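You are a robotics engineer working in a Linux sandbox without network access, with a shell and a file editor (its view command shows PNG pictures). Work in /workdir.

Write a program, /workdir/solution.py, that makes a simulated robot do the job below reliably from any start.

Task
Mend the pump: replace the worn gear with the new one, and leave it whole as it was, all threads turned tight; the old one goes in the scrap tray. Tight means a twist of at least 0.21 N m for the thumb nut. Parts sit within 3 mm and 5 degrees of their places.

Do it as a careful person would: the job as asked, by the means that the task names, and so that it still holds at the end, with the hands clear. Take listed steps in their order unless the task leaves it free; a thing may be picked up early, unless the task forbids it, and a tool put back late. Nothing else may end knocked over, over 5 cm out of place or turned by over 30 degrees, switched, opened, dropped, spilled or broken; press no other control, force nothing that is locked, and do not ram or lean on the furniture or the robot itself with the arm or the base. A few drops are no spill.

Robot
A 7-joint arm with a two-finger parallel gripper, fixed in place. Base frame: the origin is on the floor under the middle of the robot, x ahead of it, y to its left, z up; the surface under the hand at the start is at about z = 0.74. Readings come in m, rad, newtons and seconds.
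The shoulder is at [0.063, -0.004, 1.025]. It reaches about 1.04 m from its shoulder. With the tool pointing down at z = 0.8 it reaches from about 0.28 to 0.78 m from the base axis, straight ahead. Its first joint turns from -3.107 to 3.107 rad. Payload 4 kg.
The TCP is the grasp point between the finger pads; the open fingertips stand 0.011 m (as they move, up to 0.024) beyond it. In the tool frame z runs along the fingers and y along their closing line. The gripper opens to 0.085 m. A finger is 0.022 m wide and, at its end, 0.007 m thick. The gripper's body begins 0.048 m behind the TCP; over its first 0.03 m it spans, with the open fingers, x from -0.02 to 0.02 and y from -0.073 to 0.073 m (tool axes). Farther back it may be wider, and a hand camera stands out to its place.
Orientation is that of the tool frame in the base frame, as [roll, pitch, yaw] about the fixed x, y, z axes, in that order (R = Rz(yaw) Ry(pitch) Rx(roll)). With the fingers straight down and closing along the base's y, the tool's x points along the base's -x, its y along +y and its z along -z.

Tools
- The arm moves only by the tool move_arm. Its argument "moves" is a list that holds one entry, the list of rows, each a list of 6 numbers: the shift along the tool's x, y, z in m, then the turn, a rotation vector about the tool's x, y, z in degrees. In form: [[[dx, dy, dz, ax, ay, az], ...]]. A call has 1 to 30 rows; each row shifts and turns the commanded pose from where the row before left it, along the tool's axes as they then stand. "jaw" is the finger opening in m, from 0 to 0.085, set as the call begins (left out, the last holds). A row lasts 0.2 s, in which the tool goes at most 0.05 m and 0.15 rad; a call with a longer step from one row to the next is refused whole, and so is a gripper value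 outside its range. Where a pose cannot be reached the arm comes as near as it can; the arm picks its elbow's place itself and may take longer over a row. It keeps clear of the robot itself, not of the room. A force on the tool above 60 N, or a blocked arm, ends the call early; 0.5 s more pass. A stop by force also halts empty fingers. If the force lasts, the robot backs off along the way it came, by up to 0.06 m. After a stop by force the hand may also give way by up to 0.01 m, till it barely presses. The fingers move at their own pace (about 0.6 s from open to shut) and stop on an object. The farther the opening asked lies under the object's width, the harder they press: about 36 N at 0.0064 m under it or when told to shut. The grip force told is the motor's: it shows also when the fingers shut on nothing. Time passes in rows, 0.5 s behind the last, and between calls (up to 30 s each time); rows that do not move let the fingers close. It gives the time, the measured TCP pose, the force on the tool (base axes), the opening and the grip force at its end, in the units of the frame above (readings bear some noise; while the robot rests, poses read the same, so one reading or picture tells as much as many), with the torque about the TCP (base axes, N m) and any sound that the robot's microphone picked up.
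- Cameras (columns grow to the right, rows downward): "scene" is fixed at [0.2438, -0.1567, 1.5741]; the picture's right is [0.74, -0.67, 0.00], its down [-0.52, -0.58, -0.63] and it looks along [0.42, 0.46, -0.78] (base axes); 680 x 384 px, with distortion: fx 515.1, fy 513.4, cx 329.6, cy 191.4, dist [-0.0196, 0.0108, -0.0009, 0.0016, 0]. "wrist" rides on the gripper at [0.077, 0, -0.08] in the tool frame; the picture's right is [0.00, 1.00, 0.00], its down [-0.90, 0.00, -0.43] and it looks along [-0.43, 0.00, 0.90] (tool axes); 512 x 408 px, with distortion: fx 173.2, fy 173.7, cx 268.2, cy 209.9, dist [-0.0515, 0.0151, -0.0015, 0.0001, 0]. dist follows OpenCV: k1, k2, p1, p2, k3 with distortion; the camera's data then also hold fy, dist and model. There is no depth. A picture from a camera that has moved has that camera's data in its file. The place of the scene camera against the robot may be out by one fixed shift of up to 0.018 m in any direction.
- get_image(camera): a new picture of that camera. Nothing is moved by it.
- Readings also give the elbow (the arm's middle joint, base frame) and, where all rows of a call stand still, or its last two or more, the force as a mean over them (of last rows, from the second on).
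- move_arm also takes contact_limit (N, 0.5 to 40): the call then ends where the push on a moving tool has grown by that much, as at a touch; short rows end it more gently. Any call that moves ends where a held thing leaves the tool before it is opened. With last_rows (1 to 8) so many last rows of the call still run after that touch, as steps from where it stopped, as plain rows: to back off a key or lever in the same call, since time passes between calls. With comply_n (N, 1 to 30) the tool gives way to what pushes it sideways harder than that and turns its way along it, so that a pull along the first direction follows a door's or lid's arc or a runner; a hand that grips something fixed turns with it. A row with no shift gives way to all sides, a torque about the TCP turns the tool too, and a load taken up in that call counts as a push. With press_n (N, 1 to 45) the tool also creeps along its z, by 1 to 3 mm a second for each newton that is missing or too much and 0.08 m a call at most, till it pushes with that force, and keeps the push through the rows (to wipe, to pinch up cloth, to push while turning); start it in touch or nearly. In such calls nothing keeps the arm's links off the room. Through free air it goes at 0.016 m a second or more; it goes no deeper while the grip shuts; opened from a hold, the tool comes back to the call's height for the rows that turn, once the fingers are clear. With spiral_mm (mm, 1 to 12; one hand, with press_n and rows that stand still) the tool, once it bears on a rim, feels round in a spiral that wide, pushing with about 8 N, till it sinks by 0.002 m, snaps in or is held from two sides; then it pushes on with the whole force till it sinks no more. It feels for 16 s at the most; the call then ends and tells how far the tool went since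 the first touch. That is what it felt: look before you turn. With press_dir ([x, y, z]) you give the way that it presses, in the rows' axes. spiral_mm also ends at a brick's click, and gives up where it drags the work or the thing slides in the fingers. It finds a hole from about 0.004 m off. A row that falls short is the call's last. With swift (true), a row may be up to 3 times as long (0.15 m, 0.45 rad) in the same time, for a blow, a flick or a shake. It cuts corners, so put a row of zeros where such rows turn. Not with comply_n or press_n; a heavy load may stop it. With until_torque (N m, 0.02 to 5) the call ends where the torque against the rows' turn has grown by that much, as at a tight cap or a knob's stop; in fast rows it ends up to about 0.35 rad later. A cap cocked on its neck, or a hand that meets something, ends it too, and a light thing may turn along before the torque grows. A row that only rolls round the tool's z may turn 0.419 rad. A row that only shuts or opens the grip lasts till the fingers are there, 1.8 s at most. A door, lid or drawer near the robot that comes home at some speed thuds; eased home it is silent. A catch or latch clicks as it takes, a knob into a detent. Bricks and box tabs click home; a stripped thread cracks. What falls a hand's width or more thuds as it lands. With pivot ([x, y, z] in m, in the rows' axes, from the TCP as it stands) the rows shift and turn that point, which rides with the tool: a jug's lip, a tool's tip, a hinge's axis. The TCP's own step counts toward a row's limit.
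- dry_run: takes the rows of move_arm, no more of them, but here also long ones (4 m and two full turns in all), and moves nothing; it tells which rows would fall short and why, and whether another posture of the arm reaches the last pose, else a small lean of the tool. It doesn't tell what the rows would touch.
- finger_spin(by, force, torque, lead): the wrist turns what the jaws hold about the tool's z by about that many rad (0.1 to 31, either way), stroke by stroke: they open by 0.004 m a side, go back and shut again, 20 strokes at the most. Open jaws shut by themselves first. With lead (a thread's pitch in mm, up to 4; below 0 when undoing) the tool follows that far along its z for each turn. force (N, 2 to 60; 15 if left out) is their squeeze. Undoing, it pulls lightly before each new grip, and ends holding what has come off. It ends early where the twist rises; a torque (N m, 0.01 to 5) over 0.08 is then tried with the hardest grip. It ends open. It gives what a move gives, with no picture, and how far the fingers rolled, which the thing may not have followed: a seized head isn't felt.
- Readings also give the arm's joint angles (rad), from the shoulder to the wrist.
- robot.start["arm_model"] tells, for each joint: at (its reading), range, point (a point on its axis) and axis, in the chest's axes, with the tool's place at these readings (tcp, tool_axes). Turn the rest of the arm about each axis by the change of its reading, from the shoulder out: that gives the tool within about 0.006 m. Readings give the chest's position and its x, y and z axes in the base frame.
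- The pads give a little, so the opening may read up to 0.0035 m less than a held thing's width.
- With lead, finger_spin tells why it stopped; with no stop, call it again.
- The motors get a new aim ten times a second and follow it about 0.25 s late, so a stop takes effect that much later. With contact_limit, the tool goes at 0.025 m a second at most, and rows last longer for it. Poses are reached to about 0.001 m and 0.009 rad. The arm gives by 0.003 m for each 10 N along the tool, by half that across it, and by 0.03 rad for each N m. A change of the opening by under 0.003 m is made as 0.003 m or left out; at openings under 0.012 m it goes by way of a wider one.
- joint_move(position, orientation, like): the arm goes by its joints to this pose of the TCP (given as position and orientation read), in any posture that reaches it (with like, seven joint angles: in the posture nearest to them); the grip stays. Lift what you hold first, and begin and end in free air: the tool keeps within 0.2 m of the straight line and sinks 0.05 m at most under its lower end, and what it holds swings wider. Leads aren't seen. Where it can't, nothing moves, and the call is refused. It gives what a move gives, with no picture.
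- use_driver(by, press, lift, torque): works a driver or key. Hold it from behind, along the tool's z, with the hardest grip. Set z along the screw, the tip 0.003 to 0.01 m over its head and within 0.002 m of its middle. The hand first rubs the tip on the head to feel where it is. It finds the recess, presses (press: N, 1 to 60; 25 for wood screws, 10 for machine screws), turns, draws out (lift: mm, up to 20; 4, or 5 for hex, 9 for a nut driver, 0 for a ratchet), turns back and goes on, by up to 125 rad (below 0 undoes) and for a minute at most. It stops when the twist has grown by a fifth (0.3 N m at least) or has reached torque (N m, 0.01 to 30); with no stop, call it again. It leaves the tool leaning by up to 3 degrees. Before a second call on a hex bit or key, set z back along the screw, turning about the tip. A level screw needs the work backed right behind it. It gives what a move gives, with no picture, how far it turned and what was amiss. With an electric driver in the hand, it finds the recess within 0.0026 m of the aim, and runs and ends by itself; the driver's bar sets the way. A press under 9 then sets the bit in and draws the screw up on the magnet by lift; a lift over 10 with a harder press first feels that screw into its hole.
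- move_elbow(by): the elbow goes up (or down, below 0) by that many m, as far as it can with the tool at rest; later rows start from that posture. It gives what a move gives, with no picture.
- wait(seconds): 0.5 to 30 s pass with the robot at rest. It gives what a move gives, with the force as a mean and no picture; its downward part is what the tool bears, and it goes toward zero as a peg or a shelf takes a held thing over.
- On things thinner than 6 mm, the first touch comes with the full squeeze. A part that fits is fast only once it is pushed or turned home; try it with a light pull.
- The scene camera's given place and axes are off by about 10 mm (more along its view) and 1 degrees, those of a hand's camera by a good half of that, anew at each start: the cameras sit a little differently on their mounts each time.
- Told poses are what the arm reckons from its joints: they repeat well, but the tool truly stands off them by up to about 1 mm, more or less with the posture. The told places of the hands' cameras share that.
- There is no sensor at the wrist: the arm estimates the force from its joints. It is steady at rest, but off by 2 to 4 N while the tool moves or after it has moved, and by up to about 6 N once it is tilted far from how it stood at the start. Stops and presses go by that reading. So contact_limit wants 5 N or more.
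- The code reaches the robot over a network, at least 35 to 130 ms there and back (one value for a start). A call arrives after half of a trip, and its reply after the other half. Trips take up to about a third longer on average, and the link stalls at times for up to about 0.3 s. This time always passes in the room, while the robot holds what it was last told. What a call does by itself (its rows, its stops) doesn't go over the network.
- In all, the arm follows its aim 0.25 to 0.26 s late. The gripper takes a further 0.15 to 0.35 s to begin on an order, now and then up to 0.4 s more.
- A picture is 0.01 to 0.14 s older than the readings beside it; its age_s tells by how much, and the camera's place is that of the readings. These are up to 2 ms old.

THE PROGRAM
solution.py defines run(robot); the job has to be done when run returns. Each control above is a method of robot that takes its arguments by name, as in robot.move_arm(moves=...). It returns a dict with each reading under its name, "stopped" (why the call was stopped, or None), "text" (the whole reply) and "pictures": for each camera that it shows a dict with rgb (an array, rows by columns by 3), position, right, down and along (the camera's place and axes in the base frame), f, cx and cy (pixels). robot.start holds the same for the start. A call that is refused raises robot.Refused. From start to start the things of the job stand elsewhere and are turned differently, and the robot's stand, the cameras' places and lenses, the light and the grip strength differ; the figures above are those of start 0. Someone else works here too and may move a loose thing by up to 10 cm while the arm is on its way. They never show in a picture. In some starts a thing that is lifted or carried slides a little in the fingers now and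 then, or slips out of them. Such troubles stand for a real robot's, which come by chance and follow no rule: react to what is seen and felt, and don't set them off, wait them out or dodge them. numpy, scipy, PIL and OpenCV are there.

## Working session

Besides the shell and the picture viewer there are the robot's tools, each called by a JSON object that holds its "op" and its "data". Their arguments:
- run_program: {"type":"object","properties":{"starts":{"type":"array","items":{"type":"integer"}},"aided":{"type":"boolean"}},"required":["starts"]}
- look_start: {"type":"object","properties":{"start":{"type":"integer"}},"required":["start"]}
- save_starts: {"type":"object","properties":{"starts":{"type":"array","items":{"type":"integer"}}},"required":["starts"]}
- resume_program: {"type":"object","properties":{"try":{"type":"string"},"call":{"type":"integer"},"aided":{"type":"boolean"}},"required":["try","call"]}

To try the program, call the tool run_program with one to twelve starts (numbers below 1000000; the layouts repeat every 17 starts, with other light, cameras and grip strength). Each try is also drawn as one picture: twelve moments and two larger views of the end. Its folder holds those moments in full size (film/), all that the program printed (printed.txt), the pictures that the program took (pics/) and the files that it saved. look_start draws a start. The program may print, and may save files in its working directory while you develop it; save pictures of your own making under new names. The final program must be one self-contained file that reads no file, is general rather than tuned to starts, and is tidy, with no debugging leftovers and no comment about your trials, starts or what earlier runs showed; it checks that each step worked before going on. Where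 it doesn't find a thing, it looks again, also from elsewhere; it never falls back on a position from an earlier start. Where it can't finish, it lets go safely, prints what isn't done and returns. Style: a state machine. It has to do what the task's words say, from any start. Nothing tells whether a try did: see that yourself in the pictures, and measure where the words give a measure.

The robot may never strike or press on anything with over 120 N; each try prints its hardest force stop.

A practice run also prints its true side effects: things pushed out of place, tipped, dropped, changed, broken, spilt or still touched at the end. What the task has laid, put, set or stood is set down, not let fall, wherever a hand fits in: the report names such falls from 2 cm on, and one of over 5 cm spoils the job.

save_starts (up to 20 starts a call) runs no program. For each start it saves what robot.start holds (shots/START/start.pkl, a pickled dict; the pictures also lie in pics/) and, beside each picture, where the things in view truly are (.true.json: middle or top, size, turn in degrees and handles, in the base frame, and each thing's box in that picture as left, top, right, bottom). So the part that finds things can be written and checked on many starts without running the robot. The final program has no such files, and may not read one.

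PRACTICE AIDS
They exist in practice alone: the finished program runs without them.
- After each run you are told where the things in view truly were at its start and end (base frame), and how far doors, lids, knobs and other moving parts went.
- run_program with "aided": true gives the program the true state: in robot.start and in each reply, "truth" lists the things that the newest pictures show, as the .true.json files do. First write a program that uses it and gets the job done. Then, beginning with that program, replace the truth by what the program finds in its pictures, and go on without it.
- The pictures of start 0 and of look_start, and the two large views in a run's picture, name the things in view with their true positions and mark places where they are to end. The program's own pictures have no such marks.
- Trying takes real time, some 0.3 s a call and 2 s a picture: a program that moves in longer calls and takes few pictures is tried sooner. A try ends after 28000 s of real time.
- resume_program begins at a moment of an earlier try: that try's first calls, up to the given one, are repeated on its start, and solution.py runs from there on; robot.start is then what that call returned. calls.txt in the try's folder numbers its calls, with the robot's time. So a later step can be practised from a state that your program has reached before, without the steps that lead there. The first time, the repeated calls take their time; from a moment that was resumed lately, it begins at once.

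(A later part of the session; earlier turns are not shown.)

```bash
cd /workdir/dev; ls -la; wc -l g_*.py; cat build.py; ls /workdir/runs | tail -8
```

```text
total 300
drwxr-xr-x  2 agent agent  4096 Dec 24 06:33 .
drwxr-xr-x 11 agent agent  4096 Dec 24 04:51 ..
-rw-r--r--  1 agent agent   469 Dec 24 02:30 build.py
-rw-r--r--  1 agent agent   608 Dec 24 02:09 data.py
-rw-r--r--  1 agent agent  7712 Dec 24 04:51 g_arm.py
-rw-r--r--  1 agent agent  8357 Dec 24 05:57 g_bench.py
-rw-r--r--  1 agent agent  2400 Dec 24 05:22 g_geometry.py
-rw-r--r--  1 agent agent 16713 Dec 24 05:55 g_job.py
-rw-r--r--  1 agent agent 11527 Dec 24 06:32 g_parts.py
-rw-r--r--  1 agent agent 13113 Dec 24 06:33 g_skills.py
-rw-r--r--  1 agent agent  7771 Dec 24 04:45 g_vision.py
-rw-r--r--  1 agent agent  1627 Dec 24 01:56 hand_overlay.py
-rw-r--r--  1 agent agent  4185 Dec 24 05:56 harness.py
-rw-r--r--  1 agent agent  3429 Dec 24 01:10 lib0.py
-rw-r--r--  1 agent agent  1448 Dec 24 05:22 m_drop.py
-rw-r--r--  1 agent agent   292 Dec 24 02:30 m_gear.py
-rw-r--r--  1 agent agent  1546 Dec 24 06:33 m_slide.py
-rw-r--r--  1 agent agent   718 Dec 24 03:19 m_slip.py
-rw-r--r--  1 agent agent  1921 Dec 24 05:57 m_stress.py
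-rw-r--r--  1 agent agent   761 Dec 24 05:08 m_torque.py
-rw-r--r--  1 agent agent  3658 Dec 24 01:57 motion0.py
-rw-r--r--  1 agent agent   176 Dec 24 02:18 mount12.npy
-rw-r--r--  1 agent agent   176 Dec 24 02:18 mount13.npy
-rw-r--r--  1 agent agent   176 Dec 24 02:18 mount14.npy
-rw-r--r--  1 agent agent   176 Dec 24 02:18 mount15.npy
-rw-r--r--  1 agent agent   176 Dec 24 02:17 mount3.npy
-rw-r--r--  1 agent agent   176 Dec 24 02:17 mount4.npy
-rw-r--r--  1 agent agent   176 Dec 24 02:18 mount6.npy
-rw-r--r--  1 agent agent   176 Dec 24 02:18 mount9.npy
-rw-r--r--  1 agent agent  1266 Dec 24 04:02 rep.py
-rw-r--r--  1 agent agent  1132 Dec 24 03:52 rings.py
-rw-r--r--  1 agent agent   135 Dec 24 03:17 sub.py
-rw-r--r--  1 agent agent  5228 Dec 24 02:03 survey.py
-rw-r--r--  1 agent agent  1971 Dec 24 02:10 t1.py
-rw-r--r--  1 agent agent  1785 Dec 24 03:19 t10.py
-rw-r--r--  1 agent agent   840 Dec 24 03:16 t11.py
-rw-r--r--  1 agent agent   888 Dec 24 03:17 t12.py
-rw-r--r--  1 agent agent  1277 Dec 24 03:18 t13.py
-rw-r--r--  1 agent agent   518 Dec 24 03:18 t14.py
-rw-r--r--  1 agent agent   922 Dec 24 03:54 t15.py
-rw-r--r--  1 agent agent  1353 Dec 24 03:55 t16.py
-rw-r--r--  1 agent agent  1140 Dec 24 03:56 t17.py
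-rw-r--r--  1 agent agent  1766 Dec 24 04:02 t18.py
-rw-r--r--  1 agent agent  1156 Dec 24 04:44 t19.py
-rw-r--r--  1 agent agent   559 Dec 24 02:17 t2.py
-rw-r--r--  1 agent agent  1833 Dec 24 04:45 t20.py
-rw-r--r--  1 agent agent   942 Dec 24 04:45 t21.py
-rw-r--r--  1 agent agent   474 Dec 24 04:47 t22.py
-rw-r--r--  1 agent agent  1220 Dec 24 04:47 t23.py
-rw-r--r--  1 agent agent   851 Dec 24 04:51 t24.py
-rw-r--r--  1 agent agent   719 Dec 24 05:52 t25.py
-rw-r--r--  1 agent agent  1190 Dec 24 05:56 t26.py
-rw-r--r--  1 agent agent  1856 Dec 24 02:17 t3.py
-rw-r--r--  1 agent agent  1822 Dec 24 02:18 t4.py
-rw-r--r--  1 agent agent  1189 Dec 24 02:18 t5.py
-rw-r--r--  1 agent agent  1251 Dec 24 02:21 t6.py
-rw-r--r--  1 agent agent  1013 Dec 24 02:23 t7.py
-rw-r--r--  1 agent agent   712 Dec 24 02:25 t8.py
-rw-r--r--  1 agent agent  1324 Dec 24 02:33 t9.py
-rw-r--r--  1 agent agent  2840 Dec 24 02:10 vis0.py
  168 g_arm.py
  146 g_bench.py
   76 g_geometry.py
  375 g_job.py
  209 g_parts.py
  267 g_skills.py
  139 g_vision.py
 1380 total
import sys,re
out=[]
for f in ('geometry','vision','parts','arm','bench','skills','job'):
    s=open(f'/workdir/dev/g_{f}.py').read()
    s=re.sub(r'^from g_\w+ import \*\n','',s)
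    out.append(s.strip('\n'))
s='\n\n\n'.join(out)+'\n'
if 'final' not in sys.argv:
    s+=open('/workdir/dev/harness.py').read()
    for f in sys.argv[1:]: s+='\n'+open(f).read()
open('/workdir/solution.py','w').write(s)
compile(s,'solution.py','exec'); print(len(s.split('\n')),'lines')
027_start1
027_start12
027_start4
027_start7
028_start11
028_start15
028_start6
028_start9
```

```bash
cd /workdir/dev; cat g_geometry.py g_vision.py
```

```text
"""Mend the gear pump: open it, swap the worn gear for the new one, close it and tighten the nuts."""
import itertools
import re
from collections import Counter, namedtuple
from enum import Enum, auto

import cv2
import numpy as np
from scipy import ndimage
from scipy.spatial import ConvexHull, cKDTree
from scipy.spatial.transform import Rotation

# ---------------------------------------------------------------- geometry

UP = np.array([0.0, 0.0, 1.0])


def wrap(angle, period=2 * np.pi):
    return (angle + period / 2) % period - period / 2


def direction(angle):
    return np.array([np.cos(angle), np.sin(angle), 0.0])


def frame(position=(0, 0, 0), yaw=0.0, tilt=0.0, spin=0.0):
    """4 x 4 placement: its z leans by tilt toward the direction yaw, and it is turned by spin about that z."""
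    matrix = np.eye(4)
    matrix[:3, :3] = Rotation.from_euler("ZYZ", [yaw, tilt, spin]).as_matrix()
    matrix[:3, 3] = position
    return matrix


def turned(vector, pivot):
    """4 x 4 turn by a rotation vector about a point."""
    matrix = np.eye(4)
    matrix[:3, :3] = cv2.Rodrigues(np.array(vector, float))[0]
    matrix[:3, 3] = pivot - matrix[:3, :3] @ pivot
    return matrix


def apply(matrix, points):
    return np.asarray(points) @ matrix[:3, :3].T + matrix[:3, 3]


def turns(count, period=2 * np.pi):
    return np.arange(count) * period / count


def yaw_of(matrix):
    return np.arctan2(matrix[1, 0], matrix[0, 0])


def prism(outline, low, high):
    return np.array([[x, y, z] for z in (low, high) for x, y in outline])


def circle(radius, count=20):
    return [radius * direction(a)[:2] for a in turns(count)]


def rectangle(length, width, corner=0.0):
    return [np.array([sx * (length / 2 - corner), sy * (width / 2 - corner)]) + corner * direction(a)[:2]
            for k, (sx, sy) in enumerate([(1, 1), (-1, 1), (-1, -1), (1, -1)])
            for a in np.linspace(k, k + 1, 5 if corner else 1) * np.pi / 2]


def filled(pieces):
    """Points that fill a body of convex pieces."""
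    points = list(pieces)
    for piece in pieces:
        axes = [np.linspace(a, b, int((b - a) / 0.004) + 2) for a, b in zip(piece.min(0), piece.max(0))]
        grid = np.stack(np.meshgrid(*axes), -1).reshape(-1, 3)
        faces = ConvexHull(piece).equations
        points.append(grid[(grid @ faces[:, :3].T + faces[:, 3]).max(1) < 1e-6])
    return np.concatenate(points)
from g_geometry import *
# ---------------------------------------------------------------- pictures


def ramp(value, zero, one):
    return np.clip((value - zero) / (one - zero), 0, 1)


def sample(image, pixels):
    """Values of a picture at pixels (rows x columns x 2); NaN outside it."""
    if not pixels.size:
        return np.zeros(pixels.shape[:2])
    pixels = pixels.astype(np.float32)
    return cv2.remap(image, pixels[..., 0], pixels[..., 1], cv2.INTER_LINEAR, borderValue=np.nan)


class View:
    """One picture: its camera, and for each colour a map (0 to 1) of where it shows, judged against the green mat."""

    def __init__(self, picture, mount=None):
        self.origin = np.array(picture["position"], float)
        self.axes = np.array([picture["right"], picture["down"], picture["along"]], float)
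        self.focal = np.array([picture["f"], picture.get("fy", picture["f"])])
        self.centre = np.array([picture["cx"], picture["cy"]])
        self.dist = picture.get("dist", np.zeros(5))
        self.mount = np.zeros(6) if mount is None else mount
        rgb = cv2.GaussianBlur(picture["rgb"].astype(np.float32), (0, 0), 0.7)
        if mount is not None:  # below the fingertips the hand camera sees mostly the hand
            rgb = rgb[:int(self.centre[1] + 0.19 * self.focal[1])]
        log = np.log(rgb + 8)
        red, blue = log[..., 0] - log[..., 1], log[..., 2] - log[..., 1]
        mat = (red + blue < -0.14) & (abs(red - blue) < 0.35)
        mat |= mat.sum() < 100
        red, blue = red - np.median(red[mat]), blue - np.median(blue[mat])
        light = (rgb.mean(-1) + 1) / np.median(rgb[mat].mean(-1) + 1)
        grey = ramp(red + blue, 0.03, 0.21) * ramp(abs(red - blue), 0.55, 0.25)
        green = rgb[..., 1] - (rgb[..., 0] + rgb[..., 2]) / 2
        nearby = [cv2.GaussianBlur(layer * (np.hypot(red, blue) < 0.07), (0, 0), 12) + 1e-6 for layer in (green, light / light)]
        self.maps = {
            "nut": ramp(green * nearby[1] / nearby[0], 0.9, 0.1) * ramp(abs(red - blue), 0.55, 0.25) * ramp(light, 1.3, 0.7),
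            "thing": ramp(np.hypot(red, blue), 0.04, 0.14),
            "grey": grey,
            "pale": grey * ramp(light, 0.35, 0.5),
            "dark": grey * ramp(light, 0.95, 0.65),
            "blue": ramp(blue - red, 0.15, 0.6),
            "yellow": ramp(-blue, 0.05, 0.4),
            "brown": ramp(red, 0.22, 0.4) * ramp(red, 0.85, 0.65) * ramp(red + 0.6 * blue, 0.08, 0.32),
            "light": light,
        }

    def project(self, points):
        local = ((points - self.origin) @ self.axes.T - self.mount[:3]) @ cv2.Rodrigues(self.mount[3:])[0]
        x, y = np.moveaxis(np.clip(local[..., :2] / np.maximum(local[..., 2:], 1e-3), -2.5, 2.5), -1, 0)
        k1, k2, p1, p2, k3 = self.dist
        r2 = x * x + y * y
        radial = 1 + r2 * (k1 + r2 * (k2 + r2 * k3))
        u = x * radial + 2 * p1 * x * y + p2 * (r2 + 2 * x * x)
        v = y * radial + 2 * p2 * x * y + p1 * (r2 + 2 * y * y)
        return np.stack([u, v], -1) * self.focal + self.centre

    def outline(self, pieces, place):
        """Points (in its own frame) along the outline of a body of convex pieces, with their outward normals."""
        points, ahead, hulls = [], [], []
        for piece in pieces:
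            pixels = self.project(apply(place, piece))
            ring = cv2.convexHull(pixels.astype(np.float32), returnPoints=False).ravel()
            after = np.roll(ring, -1)
            sides = pixels[after] - pixels[ring]
            ends = np.r_[0, np.cumsum(np.linalg.norm(sides, axis=1) + 1e-9)]
            at = np.interp(np.arange(0.5, ends[-1], max(1.5, ends[-1] / 150)), ends, np.arange(len(ends)))
            side = at.astype(int)
            edge = piece[after[side]] - piece[ring[side]]
            points.append(piece[ring[side]] + (at - side)[:, None] * edge)
            ahead.append(points[-1] + 0.01 * edge)
            hulls.append((pixels[ring], sides[:, ::-1] * [1, -1]))
        owner = np.repeat(np.arange(len(pieces)), [len(p) for p in points])
        points = np.concatenate(points)
        pixels = self.project(apply(place, points))
        normals = (self.project(apply(place, np.concatenate(ahead))) - pixels)[:, ::-1] * [1, -1]
        normals /= np.linalg.norm(normals, axis=1, keepdims=True) + 1e-12
        free = np.ones(len(points), bool)
        for index, (corners, outward) in enumerate(hulls):
            beyond = (pixels + 0.7 * normals) @ outward.T - (corners * outward).sum(1)
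            free &= (beyond.max(1) > 0) | (owner == index)
        return points[free], normals[free]

    def edges(self, pieces, colour, place, reach):
        """For each outline point in view: the nearest strong edge of the colour within reach (pixels) of it."""
        points, normals = self.outline(pieces, place)
        pixels = self.project(apply(place, points))
        steps = np.arange(-reach - 1.5, reach + 1.6, 0.5)
        values = sample(self.maps[colour], pixels[:, None] + steps[:, None] * normals[:, None])
        seen = ~np.isnan(values).any(1)
        drop = values[seen, :-6] - values[seen, 6:]
        slope = values[seen, 2:-4] - values[seen, 4:-2]
        best = (drop + slope - 0.2 * abs(steps[3:-3]) / reach).argmax(1)
        near = np.maximum(slope, 0) ** 2 * (abs(np.arange(slope.shape[1]) - best[:, None]) <= 2) + 1e-9
        offset = near @ steps[3:-3] / near.sum(1)
        strength = np.maximum(drop[np.arange(len(best)), best], 0)
        return points[seen], normals[seen], pixels[seen] + offset[:, None] * normals[seen], strength

    def contrast(self, pieces, colour, place):
        """For each outline point: how much more of the colour lies inside than outside; NaN where out of view."""
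        points, normals = self.outline(pieces, place)
        pixels = self.project(apply(place, points))
        inside, outside = sample(self.maps[colour], np.array([pixels - 1.3 * normals, pixels + 1.3 * normals]))
        return inside - outside


def fit(views, bodies, place_of, start, spread, reaches):
    """Adjust the figures of place_of till the bodies (pieces, colour) lie on their edges in the views."""
    count = len(start)
    start, spread = np.r_[start, np.zeros(len(bodies))], np.r_[spread, np.full(len(bodies), 0.1)]
    figures = start.copy()  # the last ones tell how far each colour bleeds over its edge, in pixels
    for reach in reaches:
        place = place_of(figures[:count])
        edges = [(view, count + k, *view.edges(*body, place, reach)) for view in views for k, body in enumerate(bodies)]

        def misfit(values):
            place = place_of(values[:count])
            return np.concatenate([((view.project(apply(place, points)) - goals) * normals).sum(1) + values[bleed]
                                   for view, bleed, points, normals, goals, _ in edges])

        miss = misfit(figures)
        slopes = np.transpose([misfit(figures + step) - miss for step in np.diag(spread) * 0.01]) / 0.01
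        strength = np.concatenate([edge[-1] for edge in edges]) ** 2
        step = np.zeros(len(figures))
        for _ in range(4):
            weighted = slopes.T * strength / (1 + ((miss + slopes @ step) / (0.25 * reach)) ** 2)
            step = -np.linalg.solve(weighted @ slopes + np.eye(len(step)), weighted @ miss + (figures - start) / spread)
        figures += step * spread
    return figures[:count]


def likeness(views, bodies, place):
    """From 0 to 1: how clearly the outline of the bodies shows at that place."""
    contrast = np.concatenate([view.contrast(*body, place) for view in views for body in bodies])
    seen = contrast[~np.isnan(contrast)]
    return (seen + np.clip(seen / 0.35, -1, 1)).sum() / 2 / max(len(seen), 0.6 * len(contrast) / len(views), 1)
```

```bash
cd /workdir/dev; cat g_parts.py g_arm.py
```

```text
from g_vision import *
# ---------------------------------------------------------------- the parts

STUD, BORE = 0.054, 0.0165  # from the pump's middle, along it
GEAR_SEAT, GEAR_FACE, COVER_SEAT, NUT_SEAT, STUD_TOP = 0.014, 0.042, 0.046, 0.068, 0.082  # over the table
TRAY_FLOOR = 0.004
TOOTH = 2 * np.pi / 10
LEAD = 0.00125 / (2 * np.pi)  # of the studs' thread, in m per rad
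PAD = 0.022  # width of a finger
BITE = 0.007  # how far from their tips the fingers cross a part's axis, where there is room
CELL = 0.002
CLEAR = 0.7  # likeness that leaves no doubt

# A way to hold a part: its width there and the opening on the way in. The fingertips stay over low when they come from
# the part's top, and under high when they come from its foot; with neither, the fingers close on its two ends.
Grip = namedtuple("Grip", "width opening low high cost", defaults=[None, None, 0])


class Kind:
    """A kind of part, with the middle of its foot as origin.

    Its bodies, as (convex pieces, colour), are what pictures show of it, and its bulk is the room that it takes.
    Rests are the (yaw, tilt, spin) in which it can lie."""

    def __init__(self, name, bodies, rests, grips=(), bulk=None):
        self.name, self.bodies, self.rests, self.grips = name, bodies, rests, grips
        self.pieces, self.colour = bodies[0]
        self.corners, self.solid = np.concatenate(bulk or self.pieces), filled(bulk or self.pieces)
        self.height = self.corners[:, 2].max()

    def resting(self, figures, floor):
        """Placement on a floor, from x and y of its middle, yaw, tilt and spin."""
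        place = frame((0, 0, 0), *figures[2:5])
        place[:2, 3] = figures[:2] - place[:2, 2] * self.height / 2
        place[2, 3] = floor - self.lowest(place)
        return place

    def middle(self, place):
        return apply(place, self.height / 2 * UP)

    def lowest(self, place):
        return apply(place, self.corners)[:, 2].min()

    def grasps(self, place):
        """Cost, frame of the fingertips and grip for each grasp.

        The more it slants, the more grasps it takes to stand the part up; the camera limits the slant on its side."""
        sides, slants = turns(2), [0, -25, 25, -45, 45, -135, 135, 180]
        if self is not COVER:
            place = frame(place[:3, 3], np.arctan2(place[1, 2], place[0, 2]), np.arccos(np.clip(place[2, 2], -1, 1)))
            sides, slants = turns(24), range(-170, 181, 10)
        depths = [(BITE, 0, 0), (0.003, 0, 2), (BITE, 0.007, 2), (0.003, 0.007, 4)]  # bite, shift toward the end, cost
        for side, slant, grip, (bite, shift, cost) in itertools.product(sides, np.radians(slants), self.grips, depths):
            corner = PAD / 2 * abs(np.sin(slant)) + bite * abs(np.cos(slant)) + shift
            cost += grip.cost + 3 * sum([slant != 0, abs(slant - 0.09) > 0.88, abs(slant - 0.09) > 2.45])
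            if grip.low and abs(slant) < 1.6:
                axis = frame((grip.low + corner) * UP, side, np.pi + slant)
            elif grip.high:
                axis = frame((grip.high - corner) * UP, side, np.pi + slant)
            elif not grip.low and slant == 0:
                axis = frame(self.height / 2 * UP, side + np.pi / 2, np.pi / 2, np.pi / 2)
            else:
                continue
            yield cost, place @ axis @ frame(bite * UP), grip

    def stencil(self, rest):
        """Filter that answers 1 to the part's footprint in a clear surrounding."""
        half = int(np.abs(self.corners).max() / CELL) + 16
        inside = np.zeros((2 * half + 1,) * 2, np.uint8)
        for piece in self.pieces:
            cells = apply(self.resting(np.r_[0, 0, rest], 0), piece)[:, 1::-1] / CELL + half
            cv2.fillConvexPoly(inside, cv2.convexHull(cells.round().astype(np.int32)), 1)
        around = ndimage.binary_dilation(inside, iterations=5) & (inside == 0)
        return inside / inside.sum() - around / around.sum()


def wheel(flank):
    """A gear's body, from the radii and half widths of a tooth."""
    tooth = prism([(radius, side * width) for radius, width in flank for side in (-1, 1)], 0.008, 0.028)
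    return [prism(circle(0.013), 0.008, 0.028), *(apply(frame(yaw=a), tooth) for a in turns(10))]


NEW_WHEEL = wheel([(0.012, 0.0034), (0.016, 0.0027), (0.019, 0.0008)])
WORN_WHEEL = wheel([(0.012, 0.003), (0.0175, 0.0005)])
SHAFT = [prism(circle(0.005, 10), 0, 0.008), prism(circle(0.006, 12), 0.028, 0.05)]
GEAR_RESTS = [(0, 0, a) for a in turns(3, TOOTH)] + [(a, t, TOOTH / 2) for t in (0.53, 1.57, 2.08) for a in turns(12)]
GEAR_GRIPS = [Grip(0.012, 0.03, 0.0345), Grip(0.012, 0.02, 0.0345, cost=1),  # by the shaft
              Grip(0.036, 0.056, 0.007, 0.032, 7), Grip(0.036, 0.046, 0.007, 0.032, 8),  # by the teeth
              Grip(0.05, 0.062, cost=18)]
NEW_GEAR = Kind("new gear", [(NEW_WHEEL + SHAFT, "pale")], GEAR_RESTS, GEAR_GRIPS)
WORN_GEAR = Kind("worn gear", [(WORN_WHEEL, "brown"), ([prism(circle(0.006, 12), 0.0495, 0.05)], "grey")],
                 GEAR_RESTS, GEAR_GRIPS, WORN_WHEEL + SHAFT)

NUT_GRIP = Grip(0.0275, 0.044, 0.0035, 0.0165)
NUT = Kind("thumb nut", [([prism(circle(0.009, 12), 0, 0.006), prism(circle(0.0135), 0.006, 0.019)], "nut")],
           [(0, 0, 0), (0, np.pi, 0)] + [(a, np.pi / 2, 0) for a in turns(12)],
           [NUT_GRIP, NUT_GRIP._replace(opening=0.035, cost=1), Grip(0.019, 0.029, cost=11)])

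CASE = rectangle(0.136, 0.056, 0.014)
COVER = Kind("cover", [([prism(CASE, 0, 0.022)], "blue")],
             [(a, tilt, np.pi / 2) for a in turns(18, np.pi) for tilt in (0, np.pi / 2)],
             [Grip(0.056, 0.078, 0.006, 0.017), Grip(0.056, 0.066, 0.006, 0.017, 1), Grip(0.022, 0.044, cost=11)])

TRAY_RIM = rectangle(0.129, 0.089, 0.012)
TRAY = Kind("scrap tray", [([prism(TRAY_RIM, 0, 0.025)], "yellow")], [(0, 0, a) for a in turns(12, np.pi)],
            bulk=[prism([a, b, 0.99 * a], 0, 0.025) for a, b in zip(TRAY_RIM, np.roll(TRAY_RIM, 1, 0))])

PLATE = [prism(rectangle(0.2, 0.09), 0, 0.01)]
PUMP = filled([*PLATE, prism(CASE, 0, COVER_SEAT), prism(rectangle(0.012, 0.104), 0.022, 0.036),  # with its ports
               *(prism(rectangle(0.012, 0.02), 0.042, 0.06) + [s * 0.08, 0, 0] for s in (-1, 1)),  # the gasket's tabs
               *(prism(circle(0.004), 0, STUD_TOP) + [s * STUD, 0, 0] for s in (-1, 1))])
PUMP = PUMP[(np.hypot(abs(PUMP[:, 0]) - BORE, PUMP[:, 1]) > 0.02) | (PUMP[:, 2] < GEAR_SEAT - 0.003)]


class Part:
    """One part: where it was last known to be, its seat in the pump, and how it sits in the hand while it is held."""

    def __init__(self, kind, place=None, seat=None):
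        self.kind, self.place, self.seat = kind, seat if place is None else place, seat
        self.hold = self.grip = None
        self.askew = False  # it has fallen, or was found off the table, so that its placement is only rough
        self.tried = []  # the placements at which grasps have failed since it was last held

    @property
    def middle(self):
        return self.kind.middle(self.place)

    @property
    def seated(self):
        return self.place is self.seat

    def near_seat(self, distance):
        return self.seat is not None and np.linalg.norm((self.middle - self.seat[:3, 3])[:2]) < distance

    def failures(self, place):
        """How many grasps have failed on it at about that placement."""
        axis = [0 * UP, 0.03 * UP]
        return sum(np.abs(apply(place, axis) - apply(tried, axis)).max() < 0.005 for tried in self.tried)

    def __str__(self):
        return "the " + self.kind.name


def settle(views, kind, figures, floor):
    """Likeness and placement of a part that rests on a floor about as the figures say."""
    tipped = np.sin(figures[3]) > 0.1
    spread = [0.01, 0.01, 0.4 if tipped else 1e-5, 0.03 if tipped else 1e-5, 0.3]
    figures = fit(views, kind.bodies, lambda x: kind.resting(x, floor), figures, spread, (5, 3, 2, 2))
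    place = kind.resting(figures, floor)
    return likeness(views, kind.bodies, place), place


def loosen(views, kind, place):
    """Likeness and placement of a part that lies about at a place, at whatever height and tilt."""
    def moved(x):
        return frame(x[:3]) @ place @ turned(x[3:], kind.height / 2 * UP)

    place = moved(fit(views, kind.bodies, moved, np.zeros(6), [0.01] * 3 + [0.2] * 3, (8, 6, 4, 3, 2, 2)))
    return likeness(views, kind.bodies, place), place


def from_above(views, colour, grid):
    """What each view shows of a colour at the points of a grid; NaN where it doesn't see them."""
    return np.array([sample(view.maps[colour], view.project(grid)) for view in views])


def search(views, kind, centre, radius, floors, allowed=lambda point: True):
    """The likeliest placements of a part within a radius, as (likeness, placement), the best first.

    On one floor the part rests; given several, it may lie at any height and tilt."""
    span = np.arange(-radius - 0.06, radius + 0.06, CELL)
    heights = np.add(floors, kind.height / 2)
    grid = np.stack(np.meshgrid(centre[0] + span, centre[1] + span, heights, indexing="ij"), -1)
    layers = np.stack([from_above(views, kind.colour, grid[:, :, k]) for k in range(len(floors))], -1)
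    shown = (np.nansum(layers, 0) / np.maximum(np.isfinite(layers).sum(0), 1)) ** min(len(floors), 2)
    answers = np.array([cv2.filter2D(shown, -1, kind.stencil(rest)).reshape(shown.shape) for rest in kind.rests])
    best = answers.max(0) * (np.linalg.norm(grid[..., :2] - centre[:2], axis=-1) < radius)
    peaks = map(tuple, np.argwhere((best == ndimage.maximum_filter(best, (11, 11, 5))) & (best > 0.18)))
    found = []
    for i, j, k in sorted((peak for peak in peaks if allowed(grid[peak])), key=lambda peak: -best[peak])[:6]:
        seeing = [view for view, layer in zip(views, layers) if np.isfinite(layer[i - 8:i + 9, j - 8:j + 9, k]).all()]
        seeing = sorted(seeing, key=lambda view: np.linalg.norm(view.origin - grid[i, j, k]))[:4] or views
        near = answers[:, i - 5:i + 6, j - 5:j + 6, k]
        trials = []
        for rest in np.argsort(-near.max((1, 2)))[:24]:
            if near[rest].max() > 0.7 * best[i, j, k]:
                di, dj = np.unravel_index(near[rest].argmax(), near[rest].shape)
                figures = np.r_[grid[i + di - 5, j + dj - 5, k, :2], kind.rests[rest]]
                if len(floors) == 1:
                    trials.append(settle(seeing, kind, figures, floors[0]))
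                else:
                    floor = heights[k] - kind.middle(kind.resting(figures, 0))[2]
                    trials.append(loosen(seeing, kind, kind.resting(figures, floor)))
        found += sorted(trials, key=lambda trial: -trial[0])[:3]
        if max(trial[0] for trial in trials) > CLEAR:
            break
    return sorted(found, key=lambda trial: -trial[0])


def oriented(views, place, before):
    """Of the cover's placements with one outline, the true one: only its underside has bores for the shafts."""
    turns_over = [turned(vector, COVER.height / 2 * UP) for vector in np.pi * np.eye(4, 3)]
    places = sorted((place @ turn for turn in turns_over), key=lambda p: -(p[:3, :3] * before[:3, :3] * [3, 0, 1]).sum())
    if abs(place[2, 2]) < 0.5:
        return places[0]
    upright, overturned = sorted(places[:2], key=lambda p: -p[2, 2])
    spots = [[[side * BORE, across, COVER.height] for side in (-1, 1)] for across in (0, -0.014, 0.014)]
    light = np.nanmedian(from_above(views, "light", apply(upright, spots)), (0, 2))
    return overturned if light[0] < 0.75 * light[1:].min() else upright
from g_parts import *
# ---------------------------------------------------------------- the arm
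# A pose is [x, y, z, heading, lean about x, lean about y]; the heading is the way the tool's x (the camera side) points.


class Setback(Exception):
    """A step did not work out."""


def tool_of(pose):
    tool = frame(pose[:3], pose[3] + np.pi, np.pi)
    tool[:3, :3] = Rotation.from_rotvec([pose[4], pose[5], 0]).as_matrix() @ tool[:3, :3]
    return tool


def pose_of(tool):
    side = np.cross(tool[:3, 2], UP)
    size = np.linalg.norm(side)
    lean = side / max(size, 1e-9) * np.arctan2(size, -tool[2, 2])
    x = Rotation.from_rotvec(-lean).apply(tool[:3, 0])
    return np.r_[tool[:3, 3], np.arctan2(x[1], x[0]), lean[:2]]


def shifted(pose, shift=0.0, roll=0.0):
    return pose + np.r_[shift * np.ones(3), roll, 0, 0]


def backed(pose, distance):
    return shifted(pose, -distance * tool_of(pose)[:3, 2])


def fingertip(opening):
    """How far the fingertips stand beyond the TCP."""
    return np.sqrt(0.0567 ** 2 - (opening / 2 - 0.0055) ** 2) - 0.032


def hand_spheres(opening):
    """The hand as rows of x, y, z and radius in the tool's frame."""
    tip, pad = fingertip(opening), opening / 2
    finger = [[x, pad + 0.0035, tip - back, 0.0038] for x in (-0.008, 0, 0.008) for back in (0.003, 0.01, 0.018)]
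    finger += [[0, pad + 0.008, tip - 0.034, 0.013], [0, pad + 0.014, tip - 0.055, 0.018],
               [0, 0.043 + 0.24 * pad, -0.062, 0.021], [0.065, 0.03, -0.157, 0.026]]
    body = [[0, 0, -0.085, 0.04], [0.084, 0, -0.094, 0.026], [-0.048, 0, -0.112, 0.027]]
    body += [[0, 0, -z, 0.052] for z in (0.125, 0.17, 0.215, 0.26, 0.31)]
    return np.array([*finger, *np.multiply(finger, [1, -1, 1, 1]), *body])


class Arm:
    """Moves to poses in the base frame and keeps track of the commanded one."""

    def __init__(self, robot):
        self.robot, self.reading = robot, robot.start
        model = robot.start["arm_model"]
        joints = np.array(model["point"])
        self.shoulder = np.array(robot.start["chest position"]) + [*joints[0, :2], joints[1, 2]]
        self.upper, self.fore, self.hand = np.linalg.norm(np.diff([*joints[1:6:2], model["tcp"]], axis=0), axis=1)
        self.span = self.upper + self.fore - 0.013
        self.aim = self.measured()
        self.load = None  # the part in the fingers

    def posture(self, pose):
        """With the elbow up: the wrist's distance from the shoulder, its bend and its roll."""
        x, _, z = tool_of(pose)[:3, :3].T
        out = pose[:3] - self.hand * z - self.shoulder
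        reach = np.linalg.norm(out)
        over = UP - out * out[2] / reach ** 2
        angle = np.arccos(np.clip((self.fore ** 2 + reach ** 2 - self.upper ** 2) / (2 * self.fore * reach), -1, 1))
        forearm = np.cos(angle) * out / reach - np.sin(angle) * over / np.linalg.norm(over)
        return reach, np.arccos(forearm @ z), np.arctan2(np.cross(x, forearm) @ z, forearm @ x)

    def unwound(self, pose):
        """The same pose with the heading at which the wrist's roll is within its range."""
        pose = np.array(pose, float)
        roll = self.posture(pose)[2]
        pose[3] = wrap(pose[3] - roll) + roll
        return pose

    def rolled(self, position, roll):
        """Pose that points straight down with the wrist at that roll."""
        out = position - self.shoulder
        return np.r_[position, np.arctan2(out[1], out[0]) + roll, 0, 0]

    def reaches(self, pose):
        reach, bend, roll = self.posture(pose)
        return 0.3 < reach <= self.span and 0.45 < bend < 1.92 and abs(roll) < 2.9

    def within_reach(self, pose):
        """The pose, leaning back as far as it takes to reach it."""
        pose = np.array(pose, float)
        back = np.cross(UP, self.shoulder - pose[:3])[:2]
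        for _ in range(60):
            if self.posture(pose)[0] > self.span:
                pose[4:] += 0.01 * back / np.linalg.norm(back)
        return pose

    def measured(self):
        tool = frame(self.reading["position"])
        tool[:3, :3] = Rotation.from_euler("xyz", self.reading["orientation"]).as_matrix()
        pose = self.unwound(pose_of(tool))
        pose[3] += 2 * np.pi * round((self.reading["joint angles"][6] - self.posture(pose)[2]) / (2 * np.pi))
        return pose

    @property
    def height(self):
        return self.reading["position"][2]

    def call(self, control, **arguments):
        """Run one of the robot's own routines; it leaves the commanded pose at the measured one."""
        self.reading = control(**arguments)
        self.aim = self.measured()
        return self.reading["stopped"] or ""

    def move(self, *poses, step=0.045, bound=False, **options):
        """Go through the poses; bound says that the hand holds on to something fixed. Tells what stopped it."""
        path = [self.aim]
        for pose in poses:
            change = pose - path[-1]
            turn = (abs(change[3]) + np.linalg.norm(change[4:])) / 0.14
            if not change[[0, 1, 4, 5]].any() and abs(change[2]) < 0.003:
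                turn = abs(change[3]) / 0.41
            count = int(np.ceil(max(np.linalg.norm(change[:3]) / step, turn, 1)))
            path += list(np.linspace(path[-1], pose, count + 1)[1:])
        rows = [np.linalg.inv(tool_of(a)) @ tool_of(b) for a, b in zip(path, path[1:])]
        rows = [np.r_[row[:3, 3], Rotation.from_matrix(row[:3, :3]).as_rotvec(degrees=True)].round(7).tolist()
                for row in rows]
        for first in range(0, len(rows), 30):
            self.reading = self.robot.move_arm(moves=[rows[first:first + 30]], **options)
            self.aim = path[min(first + 30, len(rows))]
            miss = self.measured() - self.aim
            astray = np.linalg.norm(miss[:3]) > 0.008 or np.linalg.norm(miss[3:]) > 0.06
            if astray or self.reading["stopped"] or "press_n" in options:
                self.aim = self.aim + miss
                break
            if not bound:
                self.aim = self.aim + 0.6 * miss
        if self.load and self.reading["grip_width"] < self.load.grip.width - 0.006:
            lost, self.load = self.load, None
            lost.place, lost.askew = tool_of(self.aim) @ lost.hold, True
            raise Setback(f"{lost} slipped out of the fingers")
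        return self.reading["stopped"] or ("fell short" if astray else "")

    def jaw(self, opening):
        self.move(self.aim, bound=True, jaw=opening)

    def close_on(self, grip):
        """Shut the fingers; tells whether they stop at the grip's width."""
        self.jaw(0)
        return -0.004 < self.reading["grip_width"] - grip.width < 0.003

    def steady(self, pose):
        """Take up what is left of the way to a nearby pose."""
        for _ in range(2):
            miss = self.measured() - pose
            if np.linalg.norm(miss[:3]) > 0.0007 or np.linalg.norm(miss[3:]) > 0.008:
                self.move(pose)

    def feel_to(self, pose, force=7):
        """Go gently to the pose or to a touch on the way; tells how far from the pose it ends."""
        self.move(pose, step=0.005, bound=True, contact_limit=force)
        return np.linalg.norm(self.reading["position"] - pose[:3])

    def elbow_up(self):
        """Leave a posture with the shoulder turned over, in which the first joint soon runs out."""
        if self.reading["joint angles"][1] < 0:
            pose = self.rolled(self.aim[:3] + 0.02 * UP, 1.5)
            self.call(self.robot.joint_move, position=pose[:3].tolist(),
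                      orientation=Rotation.from_matrix(tool_of(pose)[:3, :3]).as_euler("xyz").tolist(),
                      like=[float(pose[3] - 1.5), 0.3, 0, 1.45, 0, 1.4, 1.5])
```

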